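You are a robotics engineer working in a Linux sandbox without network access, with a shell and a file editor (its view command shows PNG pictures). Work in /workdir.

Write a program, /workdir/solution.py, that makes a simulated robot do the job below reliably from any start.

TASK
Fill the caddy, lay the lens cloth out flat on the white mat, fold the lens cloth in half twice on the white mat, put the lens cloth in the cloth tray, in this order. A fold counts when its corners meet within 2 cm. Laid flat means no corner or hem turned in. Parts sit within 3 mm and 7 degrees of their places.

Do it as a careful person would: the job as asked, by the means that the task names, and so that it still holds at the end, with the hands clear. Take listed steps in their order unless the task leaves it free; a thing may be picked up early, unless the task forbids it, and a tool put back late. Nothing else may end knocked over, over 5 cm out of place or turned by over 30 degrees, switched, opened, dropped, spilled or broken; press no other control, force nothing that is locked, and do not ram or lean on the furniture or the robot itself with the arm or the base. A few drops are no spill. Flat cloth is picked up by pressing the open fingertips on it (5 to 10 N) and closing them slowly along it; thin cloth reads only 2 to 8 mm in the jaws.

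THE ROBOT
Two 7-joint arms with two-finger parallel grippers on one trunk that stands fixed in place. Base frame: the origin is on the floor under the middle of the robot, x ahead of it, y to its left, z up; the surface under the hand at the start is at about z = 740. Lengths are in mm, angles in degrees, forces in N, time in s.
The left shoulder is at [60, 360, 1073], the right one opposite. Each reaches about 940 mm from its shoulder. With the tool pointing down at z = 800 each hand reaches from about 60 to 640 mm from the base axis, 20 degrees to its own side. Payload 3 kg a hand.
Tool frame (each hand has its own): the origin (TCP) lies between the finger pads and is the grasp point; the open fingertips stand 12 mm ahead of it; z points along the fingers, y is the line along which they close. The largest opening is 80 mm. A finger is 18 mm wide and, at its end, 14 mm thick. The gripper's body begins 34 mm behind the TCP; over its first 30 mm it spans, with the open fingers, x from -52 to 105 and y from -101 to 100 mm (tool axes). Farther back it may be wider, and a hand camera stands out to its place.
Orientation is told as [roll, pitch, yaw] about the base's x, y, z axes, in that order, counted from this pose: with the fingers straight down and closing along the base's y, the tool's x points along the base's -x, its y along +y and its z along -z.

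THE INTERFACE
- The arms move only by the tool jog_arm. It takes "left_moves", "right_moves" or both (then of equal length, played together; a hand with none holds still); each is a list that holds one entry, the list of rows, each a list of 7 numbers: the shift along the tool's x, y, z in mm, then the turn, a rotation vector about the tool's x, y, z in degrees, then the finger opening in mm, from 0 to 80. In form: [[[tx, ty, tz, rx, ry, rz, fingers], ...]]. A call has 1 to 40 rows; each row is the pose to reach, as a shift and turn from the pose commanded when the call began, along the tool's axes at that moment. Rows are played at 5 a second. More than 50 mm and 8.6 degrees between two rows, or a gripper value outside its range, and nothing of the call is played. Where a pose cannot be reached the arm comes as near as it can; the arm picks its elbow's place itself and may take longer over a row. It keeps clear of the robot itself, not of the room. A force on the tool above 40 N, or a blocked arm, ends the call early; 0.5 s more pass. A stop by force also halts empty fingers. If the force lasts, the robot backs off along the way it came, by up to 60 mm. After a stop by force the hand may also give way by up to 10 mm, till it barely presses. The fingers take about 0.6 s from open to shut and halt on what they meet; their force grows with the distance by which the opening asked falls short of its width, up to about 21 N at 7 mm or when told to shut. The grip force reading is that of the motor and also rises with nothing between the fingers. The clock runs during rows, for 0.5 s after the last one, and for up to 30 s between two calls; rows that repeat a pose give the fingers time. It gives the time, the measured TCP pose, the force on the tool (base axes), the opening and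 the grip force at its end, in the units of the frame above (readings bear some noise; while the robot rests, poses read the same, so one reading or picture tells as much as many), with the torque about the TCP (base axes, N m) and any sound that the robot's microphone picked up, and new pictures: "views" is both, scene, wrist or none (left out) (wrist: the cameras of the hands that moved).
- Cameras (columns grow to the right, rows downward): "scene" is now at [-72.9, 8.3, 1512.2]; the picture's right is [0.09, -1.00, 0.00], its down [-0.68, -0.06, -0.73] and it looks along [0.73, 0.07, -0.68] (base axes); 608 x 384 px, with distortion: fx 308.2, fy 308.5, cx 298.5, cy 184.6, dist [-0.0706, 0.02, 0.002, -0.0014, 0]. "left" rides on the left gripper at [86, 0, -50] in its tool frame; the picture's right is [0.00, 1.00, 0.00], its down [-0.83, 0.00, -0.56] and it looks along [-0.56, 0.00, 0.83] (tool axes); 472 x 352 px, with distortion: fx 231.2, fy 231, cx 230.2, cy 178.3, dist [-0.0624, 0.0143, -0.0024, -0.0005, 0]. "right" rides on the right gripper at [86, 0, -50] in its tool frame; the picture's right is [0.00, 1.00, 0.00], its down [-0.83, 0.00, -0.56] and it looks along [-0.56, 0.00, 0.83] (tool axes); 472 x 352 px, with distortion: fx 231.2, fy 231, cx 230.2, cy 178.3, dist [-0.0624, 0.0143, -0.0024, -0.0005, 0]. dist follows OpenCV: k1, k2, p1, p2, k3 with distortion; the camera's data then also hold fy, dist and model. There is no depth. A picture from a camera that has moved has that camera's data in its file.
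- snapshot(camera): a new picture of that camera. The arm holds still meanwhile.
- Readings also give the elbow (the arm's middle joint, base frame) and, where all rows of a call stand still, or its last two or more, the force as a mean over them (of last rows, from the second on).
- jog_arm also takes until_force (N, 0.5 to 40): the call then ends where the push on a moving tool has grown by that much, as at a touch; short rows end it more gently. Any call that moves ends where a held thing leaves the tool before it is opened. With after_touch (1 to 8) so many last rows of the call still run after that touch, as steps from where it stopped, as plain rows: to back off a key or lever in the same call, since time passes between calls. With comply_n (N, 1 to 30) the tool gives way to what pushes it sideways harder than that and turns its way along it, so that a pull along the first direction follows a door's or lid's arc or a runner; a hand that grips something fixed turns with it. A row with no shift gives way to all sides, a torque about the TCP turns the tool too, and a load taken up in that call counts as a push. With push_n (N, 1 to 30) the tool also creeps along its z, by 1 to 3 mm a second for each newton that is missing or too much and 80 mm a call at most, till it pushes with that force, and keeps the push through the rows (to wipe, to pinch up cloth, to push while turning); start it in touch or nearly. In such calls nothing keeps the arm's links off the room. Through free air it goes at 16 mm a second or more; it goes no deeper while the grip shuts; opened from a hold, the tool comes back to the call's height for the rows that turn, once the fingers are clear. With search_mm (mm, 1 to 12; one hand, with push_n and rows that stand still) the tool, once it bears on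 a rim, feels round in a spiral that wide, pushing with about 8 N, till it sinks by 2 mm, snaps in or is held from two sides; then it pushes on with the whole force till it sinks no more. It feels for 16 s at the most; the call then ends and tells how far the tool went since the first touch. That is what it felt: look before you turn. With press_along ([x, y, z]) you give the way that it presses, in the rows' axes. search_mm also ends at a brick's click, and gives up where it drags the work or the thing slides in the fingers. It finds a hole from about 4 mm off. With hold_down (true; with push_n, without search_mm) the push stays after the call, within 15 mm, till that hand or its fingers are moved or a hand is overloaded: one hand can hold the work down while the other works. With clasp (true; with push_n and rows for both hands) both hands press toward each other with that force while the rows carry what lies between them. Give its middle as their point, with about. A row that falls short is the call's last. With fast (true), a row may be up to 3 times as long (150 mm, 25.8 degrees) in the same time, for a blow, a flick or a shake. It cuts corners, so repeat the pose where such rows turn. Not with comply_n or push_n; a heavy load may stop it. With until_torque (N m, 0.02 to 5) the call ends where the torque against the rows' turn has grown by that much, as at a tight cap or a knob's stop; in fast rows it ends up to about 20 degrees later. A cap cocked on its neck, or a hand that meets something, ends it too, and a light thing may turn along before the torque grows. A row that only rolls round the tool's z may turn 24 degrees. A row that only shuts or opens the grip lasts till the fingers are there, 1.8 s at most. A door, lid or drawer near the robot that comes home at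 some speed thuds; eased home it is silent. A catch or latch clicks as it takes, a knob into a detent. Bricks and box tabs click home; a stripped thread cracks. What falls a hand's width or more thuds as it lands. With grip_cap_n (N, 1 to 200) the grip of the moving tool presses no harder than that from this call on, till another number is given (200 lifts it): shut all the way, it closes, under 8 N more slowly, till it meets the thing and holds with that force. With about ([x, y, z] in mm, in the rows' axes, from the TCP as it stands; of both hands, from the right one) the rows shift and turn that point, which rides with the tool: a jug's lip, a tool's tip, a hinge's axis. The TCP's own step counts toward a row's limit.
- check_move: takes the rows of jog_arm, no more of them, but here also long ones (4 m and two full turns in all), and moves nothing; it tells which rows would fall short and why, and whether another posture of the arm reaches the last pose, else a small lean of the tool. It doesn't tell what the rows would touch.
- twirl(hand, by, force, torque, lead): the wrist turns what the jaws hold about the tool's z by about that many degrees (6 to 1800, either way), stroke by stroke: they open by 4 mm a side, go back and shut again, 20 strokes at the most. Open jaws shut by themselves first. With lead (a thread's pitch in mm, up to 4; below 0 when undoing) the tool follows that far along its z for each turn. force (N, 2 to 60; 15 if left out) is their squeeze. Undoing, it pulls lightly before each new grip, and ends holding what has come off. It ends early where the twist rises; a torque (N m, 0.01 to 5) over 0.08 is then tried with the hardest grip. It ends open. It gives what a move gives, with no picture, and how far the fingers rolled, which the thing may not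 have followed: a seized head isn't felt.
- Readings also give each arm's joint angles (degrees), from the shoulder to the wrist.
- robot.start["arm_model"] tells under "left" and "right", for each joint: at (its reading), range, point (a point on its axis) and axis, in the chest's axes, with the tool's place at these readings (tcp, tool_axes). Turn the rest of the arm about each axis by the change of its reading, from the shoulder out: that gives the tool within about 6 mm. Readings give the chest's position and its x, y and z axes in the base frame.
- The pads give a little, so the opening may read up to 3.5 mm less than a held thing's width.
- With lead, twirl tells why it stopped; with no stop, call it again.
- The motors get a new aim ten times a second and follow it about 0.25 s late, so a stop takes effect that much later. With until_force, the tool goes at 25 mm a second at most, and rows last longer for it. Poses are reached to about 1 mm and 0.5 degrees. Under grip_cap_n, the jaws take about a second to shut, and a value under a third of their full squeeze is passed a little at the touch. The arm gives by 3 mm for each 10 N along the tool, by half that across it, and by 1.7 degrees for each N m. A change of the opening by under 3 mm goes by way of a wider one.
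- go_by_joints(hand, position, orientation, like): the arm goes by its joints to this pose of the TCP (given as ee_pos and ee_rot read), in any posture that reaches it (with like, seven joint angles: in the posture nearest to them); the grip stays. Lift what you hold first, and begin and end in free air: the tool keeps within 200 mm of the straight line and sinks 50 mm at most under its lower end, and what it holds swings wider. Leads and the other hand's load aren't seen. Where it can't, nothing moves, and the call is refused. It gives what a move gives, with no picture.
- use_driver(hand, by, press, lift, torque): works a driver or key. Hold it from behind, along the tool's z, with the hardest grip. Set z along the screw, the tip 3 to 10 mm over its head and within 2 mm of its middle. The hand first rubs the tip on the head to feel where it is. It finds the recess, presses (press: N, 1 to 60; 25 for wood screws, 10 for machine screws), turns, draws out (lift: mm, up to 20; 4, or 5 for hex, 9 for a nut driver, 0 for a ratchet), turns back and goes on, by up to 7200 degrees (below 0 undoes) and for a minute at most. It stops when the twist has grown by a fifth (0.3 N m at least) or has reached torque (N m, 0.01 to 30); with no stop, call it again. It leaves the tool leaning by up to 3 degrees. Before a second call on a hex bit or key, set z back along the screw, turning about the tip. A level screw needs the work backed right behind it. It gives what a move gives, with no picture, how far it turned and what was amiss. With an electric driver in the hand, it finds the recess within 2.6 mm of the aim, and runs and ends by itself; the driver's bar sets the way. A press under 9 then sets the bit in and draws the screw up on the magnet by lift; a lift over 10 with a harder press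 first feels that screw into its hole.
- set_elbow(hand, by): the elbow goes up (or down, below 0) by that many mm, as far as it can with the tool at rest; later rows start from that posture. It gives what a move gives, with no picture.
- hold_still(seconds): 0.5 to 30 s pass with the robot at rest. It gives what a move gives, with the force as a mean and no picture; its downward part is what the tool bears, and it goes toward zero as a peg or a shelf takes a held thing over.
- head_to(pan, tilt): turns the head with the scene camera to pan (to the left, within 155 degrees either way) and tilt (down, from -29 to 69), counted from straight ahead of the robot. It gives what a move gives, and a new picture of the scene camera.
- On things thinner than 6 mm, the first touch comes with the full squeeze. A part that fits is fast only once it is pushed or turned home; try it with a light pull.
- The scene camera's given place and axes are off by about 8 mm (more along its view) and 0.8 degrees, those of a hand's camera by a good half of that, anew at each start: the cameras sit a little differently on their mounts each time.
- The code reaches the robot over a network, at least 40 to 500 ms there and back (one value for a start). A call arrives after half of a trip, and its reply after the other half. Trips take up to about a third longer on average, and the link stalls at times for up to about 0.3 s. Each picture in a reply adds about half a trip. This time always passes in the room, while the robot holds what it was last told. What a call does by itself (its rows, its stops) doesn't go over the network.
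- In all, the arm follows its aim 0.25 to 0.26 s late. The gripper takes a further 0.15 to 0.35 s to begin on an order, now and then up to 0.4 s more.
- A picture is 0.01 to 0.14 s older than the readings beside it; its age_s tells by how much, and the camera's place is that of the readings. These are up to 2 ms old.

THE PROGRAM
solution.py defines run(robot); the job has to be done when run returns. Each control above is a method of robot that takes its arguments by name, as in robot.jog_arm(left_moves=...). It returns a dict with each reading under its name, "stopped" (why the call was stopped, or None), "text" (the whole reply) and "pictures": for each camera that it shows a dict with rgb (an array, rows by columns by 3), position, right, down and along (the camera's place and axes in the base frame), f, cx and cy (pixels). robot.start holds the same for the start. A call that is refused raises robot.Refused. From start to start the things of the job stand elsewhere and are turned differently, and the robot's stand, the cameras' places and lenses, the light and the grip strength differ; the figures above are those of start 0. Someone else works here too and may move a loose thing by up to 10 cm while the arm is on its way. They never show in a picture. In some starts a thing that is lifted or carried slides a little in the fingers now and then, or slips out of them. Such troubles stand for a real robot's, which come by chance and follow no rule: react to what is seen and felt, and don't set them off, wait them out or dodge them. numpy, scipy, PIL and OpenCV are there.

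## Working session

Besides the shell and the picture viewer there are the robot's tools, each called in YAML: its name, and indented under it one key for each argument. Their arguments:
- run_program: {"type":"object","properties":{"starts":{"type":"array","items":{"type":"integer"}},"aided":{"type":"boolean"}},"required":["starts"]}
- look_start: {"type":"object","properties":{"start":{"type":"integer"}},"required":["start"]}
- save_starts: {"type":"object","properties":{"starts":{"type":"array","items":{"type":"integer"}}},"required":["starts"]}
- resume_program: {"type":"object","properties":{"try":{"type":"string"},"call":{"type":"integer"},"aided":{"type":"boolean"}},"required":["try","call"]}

Start 0 reads:
clock: 0.0
left_ee_pos: [293.5, 709.1, 988.8]
left_ee_rot: [0.0, 0.0, 0.0]
left_force: [0.2, -0.1, -0.3]
left_torque: [0.0, 0.03, -0.01]
left_gripper_width: 80.3
left_grasp_force: 0.0
left_joint angles: [-57.4, -15.3, 1.2, 148.7, 0.4, 46.6, -56.5]
left_elbow: [59.3, 355.8, 1402.0]
right_ee_pos: [555.5, -110.6, 1039.7]
right_ee_rot: [0.0, 0.0, 0.0]
right_force: [0.5, 0.4, -0.1]
right_torque: [0.02, -0.01, 0.0]
right_gripper_width: 79.7
right_grasp_force: 0.1
right_joint angles: [22.2, 3.0, 4.6, 119.7, -0.3, 57.4, 26.9]
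right_elbow: [148.8, -315.2, 1383.3]
chest position: [-0.1, -0.1, 1073.1]
chest axes: [[1.0, 0.0, 0.0], [0.0, 1.0, 0.0], [0.0, 0.0, 1.0]]
head pan, tilt: [5.2, 42.9]
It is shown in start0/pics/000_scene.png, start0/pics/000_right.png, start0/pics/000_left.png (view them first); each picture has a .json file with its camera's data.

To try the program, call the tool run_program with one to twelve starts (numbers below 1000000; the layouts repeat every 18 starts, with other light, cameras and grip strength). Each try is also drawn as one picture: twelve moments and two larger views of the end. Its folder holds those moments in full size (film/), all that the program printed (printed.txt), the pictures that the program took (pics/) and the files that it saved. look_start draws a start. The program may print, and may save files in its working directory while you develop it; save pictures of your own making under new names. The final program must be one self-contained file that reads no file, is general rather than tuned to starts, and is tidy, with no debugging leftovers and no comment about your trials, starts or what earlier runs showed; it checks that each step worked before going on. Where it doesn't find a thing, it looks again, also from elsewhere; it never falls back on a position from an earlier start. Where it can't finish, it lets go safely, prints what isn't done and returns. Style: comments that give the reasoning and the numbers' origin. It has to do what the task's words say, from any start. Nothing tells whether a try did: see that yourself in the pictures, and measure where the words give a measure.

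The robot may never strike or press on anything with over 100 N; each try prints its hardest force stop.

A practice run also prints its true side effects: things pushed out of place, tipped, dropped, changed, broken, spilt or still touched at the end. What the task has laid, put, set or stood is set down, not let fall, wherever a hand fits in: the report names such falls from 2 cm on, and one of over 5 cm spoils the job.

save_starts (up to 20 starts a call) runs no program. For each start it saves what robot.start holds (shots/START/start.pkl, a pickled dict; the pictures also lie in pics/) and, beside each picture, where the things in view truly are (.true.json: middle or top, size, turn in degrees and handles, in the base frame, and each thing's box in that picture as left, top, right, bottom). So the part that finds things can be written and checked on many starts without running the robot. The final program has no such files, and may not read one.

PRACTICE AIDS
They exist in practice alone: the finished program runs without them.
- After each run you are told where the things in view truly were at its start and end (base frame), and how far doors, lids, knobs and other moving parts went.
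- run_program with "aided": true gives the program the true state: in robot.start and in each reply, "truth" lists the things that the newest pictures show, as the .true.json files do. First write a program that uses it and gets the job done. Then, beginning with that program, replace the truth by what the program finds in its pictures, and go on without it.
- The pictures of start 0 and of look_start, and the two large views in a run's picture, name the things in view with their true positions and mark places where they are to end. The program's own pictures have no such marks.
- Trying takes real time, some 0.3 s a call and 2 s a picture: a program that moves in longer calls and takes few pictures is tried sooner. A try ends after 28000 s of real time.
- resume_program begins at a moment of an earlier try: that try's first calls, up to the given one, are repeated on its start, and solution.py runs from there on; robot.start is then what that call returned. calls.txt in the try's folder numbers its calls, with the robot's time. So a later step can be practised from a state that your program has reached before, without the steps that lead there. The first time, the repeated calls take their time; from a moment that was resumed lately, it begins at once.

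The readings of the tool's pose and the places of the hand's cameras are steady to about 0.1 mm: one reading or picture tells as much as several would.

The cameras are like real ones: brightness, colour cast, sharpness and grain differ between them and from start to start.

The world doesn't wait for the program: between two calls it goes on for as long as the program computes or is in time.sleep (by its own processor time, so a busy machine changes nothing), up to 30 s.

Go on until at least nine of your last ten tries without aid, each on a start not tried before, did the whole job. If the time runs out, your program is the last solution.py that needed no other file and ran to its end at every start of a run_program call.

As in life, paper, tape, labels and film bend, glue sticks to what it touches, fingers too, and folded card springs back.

```bash
cd /workdir; ls -laR . | head -50; cat start0/pics/*.json; nproc; python3 -c "import cv2, scipy, numpy; print(cv2.__version__, scipy.__version__, numpy.__version__)"
```

```text
.:
total 16
drwxr-xr-x  4 agent agent 4096 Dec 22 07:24 .
drwxr-xr-x 22 root  root  4096 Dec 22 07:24 ..
drwxr-xr-x  2 agent agent 4096 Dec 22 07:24 pics
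drwxr-xr-x  3 agent agent 4096 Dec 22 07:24 start0

./pics:
total 8
drwxr-xr-x 2 agent agent 4096 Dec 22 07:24 .
drwxr-xr-x 4 agent agent 4096 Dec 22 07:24 ..

./start0:
total 12
drwxr-xr-x 3 agent agent 4096 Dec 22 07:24 .
drwxr-xr-x 4 agent agent 4096 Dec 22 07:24 ..
drwxr-xr-x 2 agent agent 4096 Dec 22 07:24 pics

./start0/pics:
total 680
drwxr-xr-x 2 agent agent   4096 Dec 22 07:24 .
drwxr-xr-x 3 agent agent   4096 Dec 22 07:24 ..
-rw-r--r-- 1 agent agent    268 Jan  1  1970 000_left.json
-rw-r--r-- 1 agent agent 181349 Jan  1  1970 000_left.png
-rw-r--r-- 1 agent agent    271 Jan  1  1970 000_right.json
-rw-r--r-- 1 agent agent 194776 Jan  1  1970 000_right.png
-rw-r--r-- 1 agent agent    270 Jan  1  1970 000_scene.json
-rw-r--r-- 1 agent agent 290958 Jan  1  1970 000_scene.png
{"position": [207.4, 708.1, 1039.3], "right": [-0.0023, 1.0, 0.0], "down": [0.827, 0.0019, 0.5621], "along": [0.5621, 0.0012, -0.827], "f": 231.2, "cx": 230.2, "cy": 178.3, "fy": 231.0, "dist": [-0.0624, 0.0143, -0.0024, -0.0005, 0], "model": "radial", "age_s": 0.054}{"position": [469.5, -109.9, 1090.3], "right": [-0.0022, 1.0, 0.0], "down": [0.8271, 0.0018, 0.5621], "along": [0.5621, 0.0013, -0.8271], "f": 231.2, "cx": 230.2, "cy": 178.3, "fy": 231.0, "dist": [-0.0624, 0.0143, -0.0024, -0.0005, 0], "model": "radial", "age_s": 0.041}{"position": [-72.9, 8.3, 1512.2], "right": [0.0908, -0.9959, 0.0], "down": [-0.6777, -0.0618, -0.7327], "along": [0.7297, 0.0666, -0.6806], "f": 308.2, "cx": 298.5, "cy": 184.6, "fy": 308.5, "dist": [-0.0706, 0.02, 0.002, -0.0014, 0], "model": "radial", "age_s": 0.023}2
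4.12.0 1.16.1 2.3.5
```

View /workdir/start0/pics/000_scene.png

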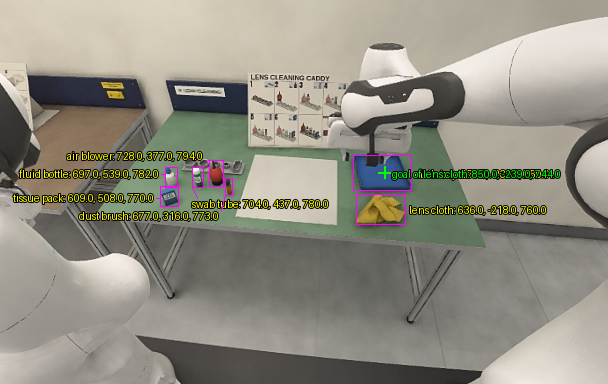

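View /workdir/start0/pics/000_right.png

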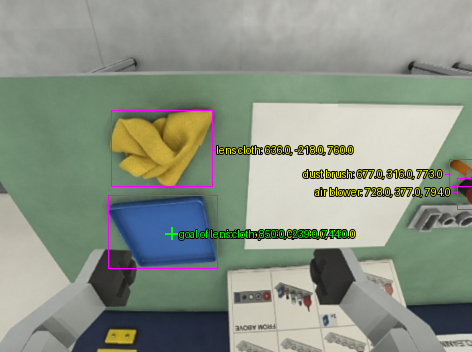

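View /workdir/start0/pics/000_left.png

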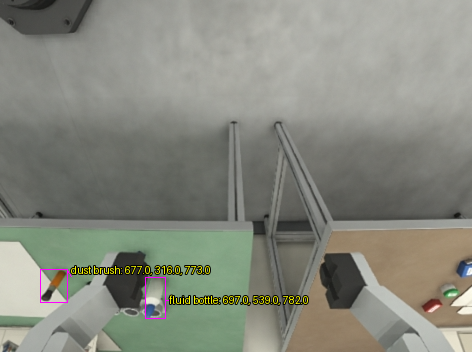

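save_starts:
  starts: [0,1,2,3,4,5,6,7,8,9,10,11,12,13,14,15,16,17]

```text
shots/0: start.pkl, pics/000_scene.true.json, pics/000_right.true.json, pics/000_left.true.json
shots/1: start.pkl, pics/000_scene.true.json, pics/000_right.true.json, pics/000_left.true.json
shots/2: start.pkl, pics/000_scene.true.json, pics/000_right.true.json, pics/000_left.true.json
shots/3: start.pkl, pics/000_scene.true.json, pics/000_right.true.json, pics/000_left.true.json
shots/4: start.pkl, pics/000_scene.true.json, pics/000_right.true.json, pics/000_left.true.json
shots/5: start.pkl, pics/000_scene.true.json, pics/000_right.true.json, pics/000_left.true.json
shots/6: start.pkl, pics/000_scene.true.json, pics/000_right.true.json, pics/000_left.true.json
shots/7: start.pkl, pics/000_scene.true.json, pics/000_right.true.json, pics/000_left.true.json
shots/8: start.pkl, pics/000_scene.true.json, pics/000_right.true.json, pics/000_left.true.json
shots/9: start.pkl, pics/000_scene.true.json, pics/000_right.true.json, pics/000_left.true.json
shots/10: start.pkl, pics/000_scene.true.json, pics/000_right.true.json, pics/000_left.true.json
shots/11: start.pkl, pics/000_scene.true.json, pics/000_right.true.json, pics/000_left.true.json
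shots/12: start.pkl, pics/000_scene.true.json, pics/000_right.true.json, pics/000_left.true.json
shots/13: start.pkl, pics/000_scene.true.json, pics/000_right.true.json, pics/000_left.true.json
shots/14: start.pkl, pics/000_scene.true.json, pics/000_right.true.json, pics/000_left.true.json
shots/15: start.pkl, pics/000_scene.true.json, pics/000_right.true.json, pics/000_left.true.json
shots/16: start.pkl, pics/000_scene.true.json, pics/000_right.true.json, pics/000_left.true.json
shots/17: start.pkl, pics/000_scene.true.json, pics/000_right.true.json, pics/000_left.true.json
```

look_start:
  start: 1

```text
clock: 0.0
left_ee_pos: [605.0, 147.8, 1053.2]
left_ee_rot: [0.0, 0.0, 0.0]
left_force: [0.2, 0.0, 0.7]
left_torque: [0.0, -0.01, -0.03]
left_gripper_width: 80.0
left_grasp_force: 0.1
left_joint angles: [17.6, 7.2, 3.8, 112.1, -0.5, 60.7, 21.7]
left_elbow: [174.4, 317.8, 1373.5]
right_ee_pos: [482.9, -316.6, 1077.1]
right_ee_rot: [0.0, 0.0, 0.0]
right_force: [0.3, -0.1, 0.0]
right_torque: [-0.01, 0.0, -0.02]
right_gripper_width: 80.0
right_grasp_force: 0.0
right_joint angles: [0.8, -21.6, 4.7, 140.3, 2.0, 61.2, 4.3]
right_elbow: [19.4, -353.4, 1396.7]
chest position: [-0.0, -0.1, 1073.1]
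chest axes: [[1.0, 0.0, 0.0], [0.0, 1.0, 0.0], [0.0, 0.0, 1.0]]
head pan, tilt: [-12.2, 43.0]
pictures: runs/002_start1/pics/000_scene.png, runs/002_start1/pics/000_right.png, runs/002_start1/pics/000_left.png
```

```bash
cd /workdir; ls shots/0 shots/0/pics; cat shots/0/pics/000_scene.true.json; echo; python3 -c "
import pickle
d=pickle.load(open('shots/0/start.pkl','rb'))
for k,v in d.items():
    if k=='pictures':
        for c,p in v.items(): print(c,{a:(b.shape if hasattr(b,'shape') else b) for a,b in p.items()})
    else: print(k,repr(v))
"
```

```text
shots/0:
pics
start.pkl

shots/0/pics:
000_left.json
000_left.png
000_left.true.json
000_right.json
000_right.png
000_right.true.json
000_scene.json
000_scene.png
000_scene.true.json
{"time_s": 0.0, "things": [{"name": "air blower", "centre": [728.0, 377.0, 794.0], "size": [49.0, 49.0, 108.0], "yaw": 11.0, "tilt": 0, "foot_top_z": [740.0, 848.0], "box": [209, 160, 223, 186]}, {"name": "fluid bottle", "centre": [697.0, 539.0, 782.0], "size": [32.0, 32.0, 84.0], "yaw": 88.0, "tilt": 0, "foot_top_z": [740.0, 824.0], "box": [165, 167, 177, 187]}, {"name": "swab tube", "centre": [704.0, 437.0, 780.0], "size": [26.0, 26.0, 80.0], "yaw": -103.0, "tilt": 0, "foot_top_z": [740.0, 820.0], "box": [192, 167, 203, 187]}, {"name": "dust brush", "centre": [677.0, 316.0, 773.0], "size": [18.0, 18.0, 66.0], "yaw": 123.0, "tilt": 0, "foot_top_z": [740.0, 806.0], "box": [225, 178, 232, 195]}, {"name": "tissue pack", "centre": [609.0, 508.0, 770.0], "size": [44.0, 18.0, 60.0], "yaw": -55.0, "tilt": 0, "foot_top_z": [740.0, 800.0], "box": [160, 186, 178, 206]}, {"name": "lens cloth", "centre": [636.0, -218.0, 760.0], "corners": [[579.0, -133.0, 749.0], [585.0, -267.0, 764.0], [651.0, -304.0, 744.0], [717.0, -208.0, 753.0]], "top_z": 802.0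, "own_corners": [[706.0, -206.0, 741.0], [669.0, -293.0, 753.0], [651.0, -304.0, 744.0], [641.0, -154.0, 741.0]], "lies_open": 0.22, "box": [356, 194, 405, 224]}, {"name": "white mat", "top": [740.0, 100.0, 742.0], "size": [340.0, 340.0], "yaw": -90.0}, {"name": "clean tray", "top": [850.0, -239.0, 744.0], "size": [184.0, 184.0], "yaw": -83.0}, {"name": "cloth tray", "centre": [850.0, -239.0, 750.0], "size": [190.0, 190.0, 20.0], "yaw": -83.0, "tilt": 0, "foot_top_z": [740.0, 760.0], "box": [353, 155, 411, 190]}]}
stopped None
text 'clock: 0.0\nleft_ee_pos: [293.5, 709.1, 988.8]\nleft_ee_rot: [0.0, 0.0, 0.0]\nleft_force: [0.2, -0.1, -0.3]\nleft_torque: [0.0, 0.03, -0.01]\nleft_gripper_width: 80.3\nleft_grasp_force: 0.0\nleft_joint angles: [-57.4, -15.3, 1.2, 148.7, 0.4, 46.6, -56.5]\nleft_elbow: [59.3, 355.8, 1402.0]\nright_ee_pos: [555.5, -110.6, 1039.7]\nright_ee_rot: [0.0, 0.0, 0.0]\nright_force: [0.5, 0.4, -0.1]\nright_torque: [0.02, -0.01, 0.0]\nright_gripper_width: 79.7\nright_grasp_force: 0.1\nright_joint angles: [22.2, 3.0, 4.6, 119.7, -0.3, 57.4, 26.9]\nright_elbow: [148.8, -315.2, 1383.3]\nchest position: [-0.1, -0.1, 1073.1]\nchest axes: [[1.0, 0.0, 0.0], [0.0, 1.0, 0.0], [0.0, 0.0, 1.0]]\nhead pan, tilt: [5.2, 42.9]'
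clock 0.0
left_ee_pos [293.5, 709.1, 988.8]
left_ee_rot [0.0, 0.0, 0.0]
left_force [0.2, -0.1, -0.3]
left_torque [0.0, 0.03, -0.01]
left_gripper_width 80.3
left_grasp_force 0.0
left_joint angles [-57.4, -15.3, 1.2, 148.7, 0.4, 46.6, -56.5]
left_elbow [59.3, 355.8, 1402.0]
right_ee_pos [555.5, -110.6, 1039.7]
right_ee_rot [0.0, 0.0, 0.0]
right_force [0.5, 0.4, -0.1]
right_torque [0.02, -0.01, 0.0]
right_gripper_width 79.7
right_grasp_force 0.1
right_joint angles [22.2, 3.0, 4.6, 119.7, -0.3, 57.4, 26.9]
right_elbow [148.8, -315.2, 1383.3]
chest position [-0.1, -0.1, 1073.1]
chest axes [[1.0, 0.0, 0.0], [0.0, 1.0, 0.0], [0.0, 0.0, 1.0]]
head pan, tilt [5.2, 42.9]
scene {'position': (3,), 'right': (3,), 'down': (3,), 'along': (3,), 'f': 308.2, 'cx': 298.5, 'cy': 184.6, 'fy': 308.5, 'dist': (5,), 'model': 'radial', 'age_s': 0.023, 'rgb': (384, 608, 3)}
right {'position': (3,), 'right': (3,), 'down': (3,), 'along': (3,), 'f': 231.2, 'cx': 230.2, 'cy': 178.3, 'fy': 231.0, 'dist': (5,), 'model': 'radial', 'age_s': 0.041, 'rgb': (352, 472, 3)}
left {'position': (3,), 'right': (3,), 'down': (3,), 'along': (3,), 'f': 231.2, 'cx': 230.2, 'cy': 178.3, 'fy': 231.0, 'dist': (5,), 'model': 'radial', 'age_s': 0.054, 'rgb': (352, 472, 3)}
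arm_model {'left': {'at': [-57.41, -15.33, 1.21, 148.69, 0.44, 46.63, -56.54], 'range': [[-164.0, 164.0], [-99.0, 99.0], [-164.0, 164.0], [6.0, 174.0], [-164.0, 164.0], [-33.0, 179.0], [-209.0, 119.0]], 'point': [[60.0, 360.0, 0.0], [60.0, 360.0, 0.0], [15.0, 289.6, 304.8], [59.3, 355.7, 326.6], [245.0, 635.5, 122.9], [245.0, 635.5, 122.9], [293.5, 708.9, 15.9]], 'axis': [[0.0, 0.0, -1.0], [-0.8426, 0.5386, 0.0], [0.1424, 0.2228, -0.9644], [-0.8314, 0.5557, 0.0056], [-0.4008, -0.6065, 0.6867], [-0.8343, 0.5513, 0.0], [0.0, -0.0001, 1.0]], 'slides': [False, False, False, False, False, False, False], 'tcp': [293.5, 708.9, -84.1], 'tool_axes': [[-1.0, 0.0, 0.0], [0.0, 1.0, 0.0001], [0.0, 0.0001, -1.0]]}, 'right': {'at': [22.2, 2.99, 4.59, 119.65, -0.29, 57.36, 26.93], 'range': [[-164.0, 164.0], [-99.0, 99.0], [-164.0, 164.0], [6.0, 174.0], [-164.0, 164.0], [-33.0, 179.0], [-209.0, 119.0]], 'point': [[60.0, -360.0, 0.0], [60.0, -360.0, 0.0], [75.3, -353.8, 315.6], [148.8, -316.6, 311.3], [477.0, -150.4, 173.7], [477.0, -150.4, 173.7], [555.4, -110.5, 66.7]], 'axis': [[0.0, 0.0, 1.0], [-0.3778, 0.9259, 0.0], [0.0483, 0.0197, 0.9986], [-0.4505, 0.8928, 0.0042], [0.7508, 0.3814, -0.5393], [-0.4529, 0.8916, 0.0], [0.0001, 0.0, -1.0]], 'slides': [False, False, False, False, False, False, False], 'tcp': [555.4, -110.5, -33.3], 'tool_axes': [[-1.0, 0.0, -0.0001], [0.0, 1.0, 0.0], [0.0001, 0.0, -1.0]]}}
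```

View /workdir/runs/002_start1/pics/000_scene.png

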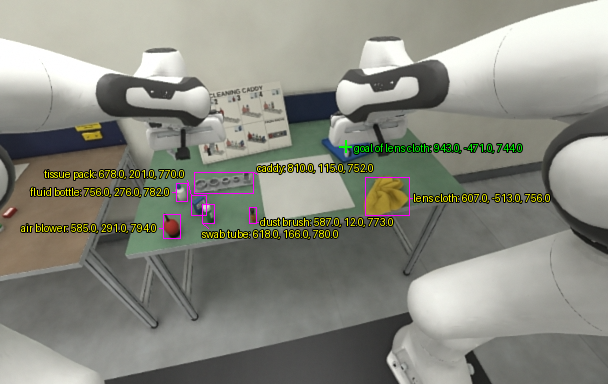

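```bash
cd /workdir; mkdir -p dev tmp; cat > dev/tab.py <<'E'
import json,pickle,numpy as np,cv2
for s in range(18):
    T={}
    for c in ('scene','left','right'):
        for t in json.load(open(f'shots/{s}/pics/000_{c}.true.json'))['things']: T[t['name']]=t
    d=pickle.load(open(f'shots/{s}/start.pkl','rb'))
    print('==',s,d['left_ee_pos'],d['right_ee_pos'],d['left_ee_rot'],d['right_ee_rot'],d['head pan, tilt'],d['chest position'])
    for n,t in T.items():
        print('  ',n,{k:v for k,v in t.items() if k not in('name','box','corners','tilt','own_corners')})
ims=[cv2.cvtColor(pickle.load(open(f'shots/{s}/start.pkl','rb'))['pictures']['scene']['rgb'],cv2.COLOR_RGB2BGR) for s in range(18)]
for k in range(2):
    cv2.imwrite(f'tmp/m{k}.png',np.vstack([np.hstack(ims[k*9+r*3:k*9+r*3+3]) for r in range(3)]))
E
python3 dev/tab.py
```

```text
== 0 [293.5, 709.1, 988.8] [555.5, -110.6, 1039.7] [0.0, 0.0, 0.0] [0.0, 0.0, 0.0] [5.2, 42.9] [-0.1, -0.1, 1073.1]
   air blower {'centre': [728.0, 377.0, 794.0], 'size': [49.0, 49.0, 108.0], 'yaw': 11.0, 'foot_top_z': [740.0, 848.0]}
   fluid bottle {'centre': [697.0, 539.0, 782.0], 'size': [32.0, 32.0, 84.0], 'yaw': 88.0, 'foot_top_z': [740.0, 824.0]}
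   swab tube {'centre': [704.0, 437.0, 780.0], 'size': [26.0, 26.0, 80.0], 'yaw': -103.0, 'foot_top_z': [740.0, 820.0]}
   dust brush {'centre': [677.0, 316.0, 773.0], 'size': [18.0, 18.0, 66.0], 'yaw': 123.0, 'foot_top_z': [740.0, 806.0]}
   tissue pack {'centre': [609.0, 508.0, 770.0], 'size': [44.0, 18.0, 60.0], 'yaw': -55.0, 'foot_top_z': [740.0, 800.0]}
   lens cloth {'centre': [636.0, -218.0, 760.0], 'top_z': 802.0, 'lies_open': 0.22}
   white mat {'top': [740.0, 100.0, 742.0], 'size': [340.0, 340.0], 'yaw': -90.0}
   clean tray {'top': [850.0, -239.0, 744.0], 'size': [184.0, 184.0], 'yaw': -83.0}
   cloth tray {'centre': [850.0, -239.0, 750.0], 'size': [190.0, 190.0, 20.0], 'yaw': -83.0, 'foot_top_z': [740.0, 760.0]}
== 1 [605.0, 147.8, 1053.2] [482.9, -316.6, 1077.1] [0.0, 0.0, 0.0] [0.0, 0.0, 0.0] [-12.2, 43.0] [-0.0, -0.1, 1073.1]
   air blower {'centre': [585.0, 291.0, 794.0], 'size': [49.0, 49.0, 108.0], 'yaw': -29.0, 'foot_top_z': [740.0, 848.0]}
   fluid bottle {'centre': [756.0, 276.0, 782.0], 'size': [32.0, 32.0, 84.0], 'yaw': 165.0, 'foot_top_z': [740.0, 824.0]}
   swab tube {'centre': [618.0, 166.0, 780.0], 'size': [26.0, 26.0, 80.0], 'yaw': 29.0, 'foot_top_z': [740.0, 820.0]}
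   dust brush {'centre': [587.0, 12.0, 773.0], 'size': [18.0, 18.0, 66.0], 'yaw': -112.0, 'foot_top_z': [740.0, 806.0]}
   tissue pack {'centre': [678.0, 201.0, 770.0], 'size': [44.0, 18.0, 60.0], 'yaw': -48.0, 'foot_top_z': [740.0, 800.0]}
   lens cloth {'centre': [607.0, -513.0, 756.0], 'top_z': 788.0, 'lies_open': 0.33}
   white mat {'top': [740.0, -200.0, 742.0], 'size': [340.0, 340.0], 'yaw': -90.0}
   clean tray {'top': [943.0, -471.0, 744.0], 'size': [184.0, 184.0], 'yaw': -73.0}
   caddy {'centre': [810.0, 115.0, 752.0], 'size': [240.0, 68.0, 24.0], 'yaw': -90.0, 'foot_top_z': [740.0, 764.0]}
== 2 [534.9, 373.4, 996.2] [516.5, -145.5, 1024.3] [0.0, 0.0, 0.0] [0.0, 0.0, 0.0] [4.2, 43.5] [0.0, 0.1, 1072.9]
   air blower {'centre': [714.0, 406.0, 794.0], 'size': [49.0, 49.0, 108.0], 'yaw': 121.0, 'foot_top_z': [740.0, 848.0]}
   fluid bottle {'centre': [716.0, 522.0, 782.0], 'size': [32.0, 32.0, 84.0], 'yaw': -25.0, 'foot_top_z': [740.0, 824.0]}
   swab tube {'centre': [568.0, 359.0, 780.0], 'size': [26.0, 26.0, 80.0], 'yaw': -107.0, 'foot_top_z': [740.0, 820.0]}
   dust brush {'centre': [699.0, 295.0, 773.0], 'size': [18.0, 18.0, 66.0], 'yaw': 11.0, 'foot_top_z': [740.0, 806.0]}
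   tissue pack {'centre': [689.0, 217.0, 772.0], 'size': [44.0, 18.0, 60.0], 'yaw': 107.0, 'foot_top_z': [742.0, 802.0]}
   lens cloth {'centre': [609.0, -196.0, 764.0], 'top_z': 812.0, 'lies_open': 0.22}
   white mat {'top': [740.0, 100.0, 742.0], 'size': [340.0, 340.0], 'yaw': -90.0}
   clean tray {'top': [918.0, -220.0, 744.0], 'size': [184.0, 184.0], 'yaw': -67.0}
   caddy {'centre': [810.0, 415.0, 752.0], 'size': [240.0, 68.0, 24.0], 'yaw': -90.0, 'foot_top_z': [740.0, 764.0]}
== 3 [454.1, 347.1, 1083.1] [592.9, 12.6, 1059.3] [0.0, 0.0, 0.0] [0.0, 0.0, 0.0] [8.0, 44.8] [-0.2, -0.2, 1073.1]
   air blower {'centre': [641.0, 382.0, 795.0], 'size': [49.0, 49.0, 108.0], 'yaw': -2.0, 'foot_top_z': [740.0, 851.0]}
   fluid bottle {'centre': [738.0, 602.0, 782.0], 'size': [32.0, 32.0, 84.0], 'yaw': -110.0, 'foot_top_z': [740.0, 824.0]}
   swab tube {'centre': [682.0, 479.0, 780.0], 'size': [26.0, 26.0, 80.0], 'yaw': 5.0, 'foot_top_z': [740.0, 820.0]}
   dust brush {'centre': [744.0, 401.0, 773.0], 'size': [18.0, 18.0, 66.0], 'yaw': -40.0, 'foot_top_z': [740.0, 806.0]}
   tissue pack {'centre': [574.0, 432.0, 770.0], 'size': [44.0, 18.0, 60.0], 'yaw': 60.0, 'foot_top_z': [740.0, 800.0]}
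   lens cloth {'centre': [578.0, -101.0, 754.0], 'top_z': 789.0, 'lies_open': 0.33}
   white mat {'top': [740.0, 200.0, 742.0], 'size': [340.0, 340.0], 'yaw': -90.0}
   clean tray {'top': [893.0, -94.0, 744.0], 'size': [184.0, 184.0], 'yaw': -97.0}
   cloth tray {'centre': [893.0, -94.0, 750.0], 'size': [190.0, 190.0, 20.0], 'yaw': -97.0, 'foot_top_z': [740.0, 760.0]}
== 4 [478.1, 393.8, 1061.1] [480.1, -69.4, 991.2] [0.0, 0.0, 0.0] [0.0, 0.0, 0.0] [14.6, 47.7] [0.0, 0.1, 1072.9]
   air blower {'centre': [726.0, 606.0, 794.0], 'size': [49.0, 49.0, 108.0], 'yaw': 10.0, 'foot_top_z': [740.0, 848.0]}
   fluid bottle {'centre': [673.0, 489.0, 782.0], 'size': [32.0, 32.0, 84.0], 'yaw': 8.0, 'foot_top_z': [740.0, 824.0]}
   swab tube {'centre': [738.0, 482.0, 780.0], 'size': [26.0, 26.0, 80.0], 'yaw': -142.0, 'foot_top_z': [740.0, 820.0]}
   dust brush {'centre': [682.0, 441.0, 773.0], 'size': [18.0, 18.0, 66.0], 'yaw': -136.0, 'foot_top_z': [740.0, 806.0]}
   tissue pack {'centre': [636.0, 619.0, 770.0], 'size': [44.0, 18.0, 60.0], 'yaw': -57.0, 'foot_top_z': [740.0, 800.0]}
   lens cloth {'centre': [563.0, -119.0, 739.0], 'top_z': 790.0, 'lies_open': 0.26}
   white mat {'top': [740.0, 200.0, 742.0], 'size': [340.0, 340.0], 'yaw': -90.0}
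   clean tray {'top': [899.0, -131.0, 744.0], 'size': [184.0, 184.0], 'yaw': -110.0}
== 5 [253.7, 732.4, 1032.3] [407.2, -53.3, 1076.1] [0.0, 0.0, 0.0] [0.0, 0.0, 0.0] [11.8, 44.2] [-0.0, -0.1, 1072.8]
   air blower {'centre': [642.0, 668.0, 794.0], 'size': [49.0, 49.0, 108.0], 'yaw': 35.0, 'foot_top_z': [740.0, 848.0]}
   fluid bottle {'centre': [718.0, 495.0, 782.0], 'size': [32.0, 32.0, 84.0], 'yaw': -126.0, 'foot_top_z': [740.0, 824.0]}
   swab tube {'centre': [817.0, 311.0, 782.0], 'size': [26.0, 26.0, 80.0], 'yaw': 170.0, 'foot_top_z': [742.0, 822.0]}
   dust brush {'centre': [635.0, 468.0, 773.0], 'size': [18.0, 18.0, 66.0], 'yaw': 99.0, 'foot_top_z': [740.0, 806.0]}
   tissue pack {'centre': [720.0, 579.0, 770.0], 'size': [44.0, 18.0, 60.0], 'yaw': 85.0, 'foot_top_z': [740.0, 800.0]}
   lens cloth {'centre': [632.0, -142.0, 761.0], 'top_z': 808.0, 'lies_open': 0.21}
   white mat {'top': [740.0, 200.0, 742.0], 'size': [340.0, 340.0], 'yaw': -90.0}
   clean tray {'top': [903.0, -111.0, 744.0], 'size': [184.0, 184.0], 'yaw': -86.0}
== 6 [473.2, 407.7, 1006.1] [409.2, -33.7, 1079.6] [0.0, 0.0, 0.0] [0.0, 0.0, 0.0] [17.7, 45.3] [-0.2, 0.1, 1072.9]
   air blower {'centre': [689.0, 542.0, 794.0], 'size': [49.0, 49.0, 108.0], 'yaw': -101.0, 'foot_top_z': [740.0, 848.0]}
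   fluid bottle {'centre': [663.0, 451.0, 782.0], 'size': [32.0, 32.0, 84.0], 'yaw': 97.0, 'foot_top_z': [740.0, 824.0]}
   swab tube {'centre': [717.0, 263.0, 782.0], 'size': [26.0, 26.0, 80.0], 'yaw': 116.0, 'foot_top_z': [742.0, 822.0]}
   dust brush {'centre': [761.0, 340.0, 775.0], 'size': [18.0, 18.0, 66.0], 'yaw': 160.0, 'foot_top_z': [742.0, 808.0]}
   tissue pack {'centre': [575.0, 649.0, 770.0], 'size': [44.0, 18.0, 60.0], 'yaw': -100.0, 'foot_top_z': [740.0, 800.0]}
   lens cloth {'centre': [599.0, -106.0, 760.0], 'top_z': 800.0, 'lies_open': 0.21}
   white mat {'top': [740.0, 200.0, 742.0], 'size': [340.0, 340.0], 'yaw': -90.0}
   clean tray {'top': [896.0, -119.0, 744.0], 'size': [184.0, 184.0], 'yaw': -105.0}
   caddy {'centre': [810.0, 515.0, 752.0], 'size': [240.0, 68.0, 24.0], 'yaw': -90.0, 'foot_top_z': [740.0, 764.0]}
== 7 [411.5, 410.4, 1051.3] [671.5, -27.6, 1018.1] [0.0, 0.0, 0.0] [0.0, 0.0, 0.0] [13.4, 45.9] [0.1, 0.1, 1073.0]
   air blower {'centre': [581.0, 415.0, 794.0], 'size': [49.0, 49.0, 108.0], 'yaw': -4.0, 'foot_top_z': [740.0, 848.0]}
   fluid bottle {'centre': [667.0, 441.0, 782.0], 'size': [32.0, 32.0, 84.0], 'yaw': 36.0, 'foot_top_z': [740.0, 824.0]}
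   swab tube {'centre': [772.0, 247.0, 782.0], 'size': [26.0, 26.0, 80.0], 'yaw': 84.0, 'foot_top_z': [742.0, 822.0]}
   dust brush {'centre': [671.0, 552.0, 773.0], 'size': [18.0, 18.0, 66.0], 'yaw': -68.0, 'foot_top_z': [740.0, 806.0]}
   tissue pack {'centre': [634.0, 610.0, 770.0], 'size': [44.0, 18.0, 60.0], 'yaw': -86.0, 'foot_top_z': [740.0, 800.0]}
   lens cloth {'centre': [599.0, -154.0, 755.0], 'top_z': 789.0, 'lies_open': 0.37}
   white mat {'top': [740.0, 200.0, 742.0], 'size': [340.0, 340.0], 'yaw': -90.0}
   clean tray {'top': [863.0, -103.0, 744.0], 'size': [184.0, 184.0], 'yaw': -81.0}
   cloth tray {'centre': [863.0, -103.0, 750.0], 'size': [190.0, 190.0, 20.0], 'yaw': -81.0, 'foot_top_z': [740.0, 760.0]}
== 8 [479.0, 339.1, 1059.9] [572.5, -100.1, 1021.7] [0.0, 0.0, 0.0] [0.1, 0.0, 0.0] [6.4, 44.0] [-0.2, 0.0, 1073.0]
   air blower {'centre': [601.0, 465.0, 794.0], 'size': [49.0, 49.0, 108.0], 'yaw': 105.0, 'foot_top_z': [740.0, 848.0]}
   fluid bottle {'centre': [686.0, 206.0, 784.0], 'size': [32.0, 32.0, 84.0], 'yaw': 173.0, 'foot_top_z': [742.0, 826.0]}
   swab tube {'centre': [743.0, 206.0, 782.0], 'size': [26.0, 26.0, 80.0], 'yaw': -7.0, 'foot_top_z': [742.0, 822.0]}
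   dust brush {'centre': [746.0, 309.0, 773.0], 'size': [18.0, 18.0, 66.0], 'yaw': -22.0, 'foot_top_z': [740.0, 806.0]}
   tissue pack {'centre': [614.0, 349.0, 770.0], 'size': [44.0, 18.0, 60.0], 'yaw': -118.0, 'foot_top_z': [740.0, 800.0]}
   lens cloth {'centre': [613.0, -206.0, 763.0], 'top_z': 807.0, 'lies_open': 0.24}
   white mat {'top': [740.0, 100.0, 742.0], 'size': [340.0, 340.0], 'yaw': -90.0}
   clean tray {'top': [931.0, -208.0, 744.0], 'size': [184.0, 184.0], 'yaw': -86.0}
== 9 [250.6, 734.0, 1026.7] [483.0, -45.3, 1006.4] [0.0, 0.0, 0.0] [0.0, 0.0, 0.0] [15.9, 44.0] [-0.1, 0.1, 1073.1]
   air blower {'centre': [686.0, 701.0, 794.0], 'size': [49.0, 49.0, 108.0], 'yaw': -22.0, 'foot_top_z': [740.0, 848.0]}
   fluid bottle {'centre': [611.0, 430.0, 782.0], 'size': [32.0, 32.0, 84.0], 'yaw': -49.0, 'foot_top_z': [740.0, 824.0]}
   swab tube {'centre': [623.0, 284.0, 782.0], 'size': [26.0, 26.0, 80.0], 'yaw': 68.0, 'foot_top_z': [742.0, 822.0]}
   dust brush {'centre': [719.0, 583.0, 773.0], 'size': [18.0, 18.0, 66.0], 'yaw': -35.0, 'foot_top_z': [740.0, 806.0]}
   tissue pack {'centre': [660.0, 514.0, 770.0], 'size': [44.0, 18.0, 60.0], 'yaw': 3.0, 'foot_top_z': [740.0, 800.0]}
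   lens cloth {'centre': [603.0, -108.0, 763.0], 'top_z': 820.0, 'lies_open': 0.21}
   white mat {'top': [740.0, 200.0, 742.0], 'size': [340.0, 340.0], 'yaw': -90.0}
   clean tray {'top': [885.0, -116.0, 744.0], 'size': [184.0, 184.0], 'yaw': -92.0}
== 10 [555.9, 292.4, 1070.8] [593.9, -130.1, 1065.0] [0.0, 0.0, 0.0] [0.0, 0.0, 0.0] [7.8, 44.0] [0.0, -0.1, 1073.2]
   air blower {'centre': [677.0, 337.0, 794.0], 'size': [49.0, 49.0, 108.0], 'yaw': 39.0, 'foot_top_z': [740.0, 848.0]}
   fluid bottle {'centre': [718.0, 195.0, 784.0], 'size': [32.0, 32.0, 84.0], 'yaw': 62.0, 'foot_top_z': [742.0, 826.0]}
   swab tube {'centre': [607.0, 350.0, 780.0], 'size': [26.0, 26.0, 80.0], 'yaw': -153.0, 'foot_top_z': [740.0, 820.0]}
   dust brush {'centre': [572.0, 298.0, 773.0], 'size': [18.0, 18.0, 66.0], 'yaw': -77.0, 'foot_top_z': [740.0, 806.0]}
   tissue pack {'centre': [614.0, 490.0, 770.0], 'size': [44.0, 18.0, 60.0], 'yaw': 123.0, 'foot_top_z': [740.0, 800.0]}
   lens cloth {'centre': [613.0, -196.0, 759.0], 'top_z': 791.0, 'lies_open': 0.25}
   white mat {'top': [740.0, 100.0, 742.0], 'size': [340.0, 340.0], 'yaw': -90.0}
   clean tray {'top': [924.0, -215.0, 744.0], 'size': [184.0, 184.0], 'yaw': -79.0}
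   caddy {'centre': [810.0, 415.0, 752.0], 'size': [240.0, 68.0, 24.0], 'yaw': -90.0, 'foot_top_z': [740.0, 764.0]}
== 11 [305.8, 700.5, 1001.9] [521.5, -156.4, 1022.4] [0.0, 0.0, 0.0] [0.0, 0.0, 0.0] [10.1, 47.0] [0.0, 0.1, 1072.9]
   air blower {'centre': [642.0, 416.0, 794.0], 'size': [49.0, 49.0, 108.0], 'yaw': 53.0, 'foot_top_z': [740.0, 848.0]}
   fluid bottle {'centre': [591.0, 342.0, 782.0], 'size': [32.0, 32.0, 84.0], 'yaw': 121.0, 'foot_top_z': [740.0, 824.0]}
   swab tube {'centre': [702.0, 335.0, 780.0], 'size': [26.0, 26.0, 80.0], 'yaw': 30.0, 'foot_top_z': [740.0, 820.0]}
   dust brush {'centre': [684.0, 212.0, 775.0], 'size': [18.0, 18.0, 66.0], 'yaw': 6.0, 'foot_top_z': [742.0, 808.0]}
   tissue pack {'centre': [630.0, 522.0, 770.0], 'size': [44.0, 18.0, 60.0], 'yaw': -159.0, 'foot_top_z': [740.0, 800.0]}
   lens cloth {'centre': [574.0, -183.0, 750.0], 'top_z': 789.0, 'lies_open': 0.32}
   white mat {'top': [740.0, 100.0, 742.0], 'size': [340.0, 340.0], 'yaw': -90.0}
   clean tray {'top': [909.0, -223.0, 744.0], 'size': [184.0, 184.0], 'yaw': -103.0}
== 12 [594.5, 340.5, 1084.8] [523.4, -61.7, 997.9] [0.0, 0.0, 0.0] [0.0, 0.0, 0.0] [2.0, 44.1] [-0.0, -0.2, 1073.2]
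   air blower {'centre': [698.0, 240.0, 796.0], 'size': [49.0, 49.0, 108.0], 'yaw': 89.0, 'foot_top_z': [742.0, 850.0]}
   fluid bottle {'centre': [718.0, 556.0, 782.0], 'size': [32.0, 32.0, 84.0], 'yaw': 122.0, 'foot_top_z': [740.0, 824.0]}
   swab tube {'centre': [598.0, 321.0, 780.0], 'size': [26.0, 26.0, 80.0], 'yaw': -161.0, 'foot_top_z': [740.0, 820.0]}
   dust brush {'centre': [661.0, 500.0, 773.0], 'size': [18.0, 18.0, 66.0], 'yaw': 132.0, 'foot_top_z': [740.0, 806.0]}
   tissue pack {'centre': [638.0, 395.0, 770.0], 'size': [44.0, 18.0, 60.0], 'yaw': 136.0, 'foot_top_z': [740.0, 800.0]}
   lens cloth {'centre': [592.0, -195.0, 758.0], 'top_z': 798.0, 'lies_open': 0.22}
   white mat {'top': [740.0, 100.0, 742.0], 'size': [340.0, 340.0], 'yaw': -90.0}
   clean tray {'top': [893.0, -227.0, 744.0], 'size': [184.0, 184.0], 'yaw': -73.0}
   caddy {'centre': [810.0, 415.0, 752.0], 'size': [240.0, 68.0, 24.0], 'yaw': -90.0, 'foot_top_z': [740.0, 764.0]}
== 13 [429.6, 516.7, 981.2] [615.3, 35.8, 999.5] [0.0, 0.0, 0.0] [0.0, 0.0, 0.0] [18.5, 46.9] [0.0, -0.2, 1073.1]
   air blower {'centre': [583.0, 677.0, 794.0], 'size': [49.0, 49.0, 108.0], 'yaw': -127.0, 'foot_top_z': [740.0, 848.0]}
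   fluid bottle {'centre': [741.0, 503.0, 782.0], 'size': [32.0, 32.0, 84.0], 'yaw': -174.0, 'foot_top_z': [740.0, 824.0]}
   swab tube {'centre': [674.0, 491.0, 780.0], 'size': [26.0, 26.0, 80.0], 'yaw': -142.0, 'foot_top_z': [740.0, 820.0]}
   dust brush {'centre': [605.0, 539.0, 773.0], 'size': [18.0, 18.0, 66.0], 'yaw': -141.0, 'foot_top_z': [740.0, 806.0]}
   tissue pack {'centre': [674.0, 548.0, 770.0], 'size': [44.0, 18.0, 60.0], 'yaw': -6.0, 'foot_top_z': [740.0, 800.0]}
   lens cloth {'centre': [558.0, -72.0, 748.0], 'top_z': 792.0, 'lies_open': 0.3}
   white mat {'top': [740.0, 250.0, 742.0], 'size': [340.0, 340.0], 'yaw': -90.0}
   clean tray {'top': [836.0, -68.0, 744.0], 'size': [184.0, 184.0], 'yaw': -88.0}
   cloth tray {'centre': [836.0, -68.0, 750.0], 'size': [190.0, 190.0, 20.0], 'yaw': -88.0, 'foot_top_z': [740.0, 760.0]}
   caddy {'centre': [810.0, 565.0, 752.0], 'size': [240.0, 68.0, 24.0], 'yaw': -90.0, 'foot_top_z': [740.0, 764.0]}
== 14 [255.3, 731.7, 1023.2] [481.8, -55.1, 1005.2] [0.0, 0.0, 0.0] [0.0, 0.0, 0.0] [9.2, 44.1] [-0.0, 0.1, 1073.0]
   air blower {'centre': [608.0, 350.0, 796.0], 'size': [49.0, 49.0, 108.0], 'yaw': -59.0, 'foot_top_z': [742.0, 850.0]}
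   fluid bottle {'centre': [608.0, 483.0, 782.0], 'size': [32.0, 32.0, 84.0], 'yaw': -17.0, 'foot_top_z': [740.0, 824.0]}
   swab tube {'centre': [623.0, 623.0, 780.0], 'size': [26.0, 26.0, 80.0], 'yaw': 135.0, 'foot_top_z': [740.0, 820.0]}
   dust brush {'centre': [702.0, 423.0, 773.0], 'size': [18.0, 18.0, 66.0], 'yaw': -38.0, 'foot_top_z': [740.0, 806.0]}
   tissue pack {'centre': [728.0, 514.0, 770.0], 'size': [44.0, 18.0, 60.0], 'yaw': 2.0, 'foot_top_z': [740.0, 800.0]}
   lens cloth {'centre': [612.0, -78.0, 759.0], 'top_z': 796.0, 'lies_open': 0.26}
   white mat {'top': [740.0, 200.0, 742.0], 'size': [340.0, 340.0], 'yaw': -90.0}
   clean tray {'top': [925.0, -114.0, 744.0], 'size': [184.0, 184.0], 'yaw': -64.0}
== 15 [530.9, 309.1, 996.1] [482.6, -51.9, 1011.0] [0.0, 0.0, 0.0] [0.0, 0.0, 0.0] [7.6, 44.5] [-0.1, 0.1, 1073.0]
   air blower {'centre': [630.0, 455.0, 794.0], 'size': [49.0, 49.0, 108.0], 'yaw': 77.0, 'foot_top_z': [740.0, 848.0]}
   fluid bottle {'centre': [603.0, 318.0, 782.0], 'size': [32.0, 32.0, 84.0], 'yaw': -36.0, 'foot_top_z': [740.0, 824.0]}
   swab tube {'centre': [547.0, 317.0, 780.0], 'size': [26.0, 26.0, 80.0], 'yaw': -40.0, 'foot_top_z': [740.0, 820.0]}
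   dust brush {'centre': [731.0, 546.0, 773.0], 'size': [18.0, 18.0, 66.0], 'yaw': 77.0, 'foot_top_z': [740.0, 806.0]}
   tissue pack {'centre': [639.0, 193.0, 772.0], 'size': [44.0, 18.0, 60.0], 'yaw': 1.0, 'foot_top_z': [742.0, 802.0]}
   lens cloth {'centre': [619.0, -207.0, 765.0], 'top_z': 820.0, 'lies_open': 0.22}
   white mat {'top': [740.0, 100.0, 742.0], 'size': [340.0, 340.0], 'yaw': -90.0}
   clean tray {'top': [854.0, -208.0, 744.0], 'size': [184.0, 184.0], 'yaw': -87.0}
   caddy {'centre': [810.0, 415.0, 752.0], 'size': [240.0, 68.0, 24.0], 'yaw': -90.0, 'foot_top_z': [740.0, 764.0]}
== 16 [526.9, 376.0, 1042.7] [408.0, -46.6, 1049.1] [0.0, 0.0, 0.0] [0.0, 0.0, 0.0] [8.7, 45.3] [0.0, -0.1, 1073.0]
   air blower {'centre': [692.0, 411.0, 794.0], 'size': [49.0, 49.0, 108.0], 'yaw': -64.0, 'foot_top_z': [740.0, 848.0]}
   fluid bottle {'centre': [668.0, 549.0, 782.0], 'size': [32.0, 32.0, 84.0], 'yaw': -121.0, 'foot_top_z': [740.0, 824.0]}
   swab tube {'centre': [655.0, 301.0, 780.0], 'size': [26.0, 26.0, 80.0], 'yaw': 85.0, 'foot_top_z': [740.0, 820.0]}
   dust brush {'centre': [741.0, 160.0, 775.0], 'size': [18.0, 18.0, 66.0], 'yaw': 176.0, 'foot_top_z': [742.0, 808.0]}
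   tissue pack {'centre': [695.0, 341.0, 770.0], 'size': [44.0, 18.0, 60.0], 'yaw': -177.0, 'foot_top_z': [740.0, 800.0]}
   lens cloth {'centre': [609.0, -225.0, 757.0], 'top_z': 797.0, 'lies_open': 0.33}
   white mat {'top': [740.0, 100.0, 742.0], 'size': [340.0, 340.0], 'yaw': -90.0}
   clean tray {'top': [851.0, -208.0, 744.0], 'size': [184.0, 184.0], 'yaw': -90.0}
   caddy {'centre': [810.0, 415.0, 752.0], 'size': [240.0, 68.0, 24.0], 'yaw': -90.0, 'foot_top_z': [740.0, 764.0]}
== 17 [251.2, 733.8, 980.6] [481.2, -61.2, 996.7] [0.0, 0.0, 0.0] [0.0, 0.0, 0.0] [14.8, 46.3] [-0.1, -0.1, 1072.7]
   air blower {'centre': [682.0, 495.0, 794.0], 'size': [49.0, 49.0, 108.0], 'yaw': -118.0, 'foot_top_z': [740.0, 848.0]}
   fluid bottle {'centre': [676.0, 635.0, 782.0], 'size': [32.0, 32.0, 84.0], 'yaw': -168.0, 'foot_top_z': [740.0, 824.0]}
   swab tube {'centre': [599.0, 662.0, 780.0], 'size': [26.0, 26.0, 80.0], 'yaw': 167.0, 'foot_top_z': [740.0, 820.0]}
   dust brush {'centre': [684.0, 409.0, 773.0], 'size': [18.0, 18.0, 66.0], 'yaw': -141.0, 'foot_top_z': [740.0, 806.0]}
   tissue pack {'centre': [731.0, 347.0, 772.0], 'size': [44.0, 18.0, 60.0], 'yaw': -32.0, 'foot_top_z': [742.0, 802.0]}
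   lens cloth {'centre': [597.0, -124.0, 755.0], 'top_z': 801.0, 'lies_open': 0.3}
   white mat {'top': [740.0, 200.0, 742.0], 'size': [340.0, 340.0], 'yaw': -90.0}
   clean tray {'top': [866.0, -139.0, 744.0], 'size': [184.0, 184.0], 'yaw': -68.0}
```

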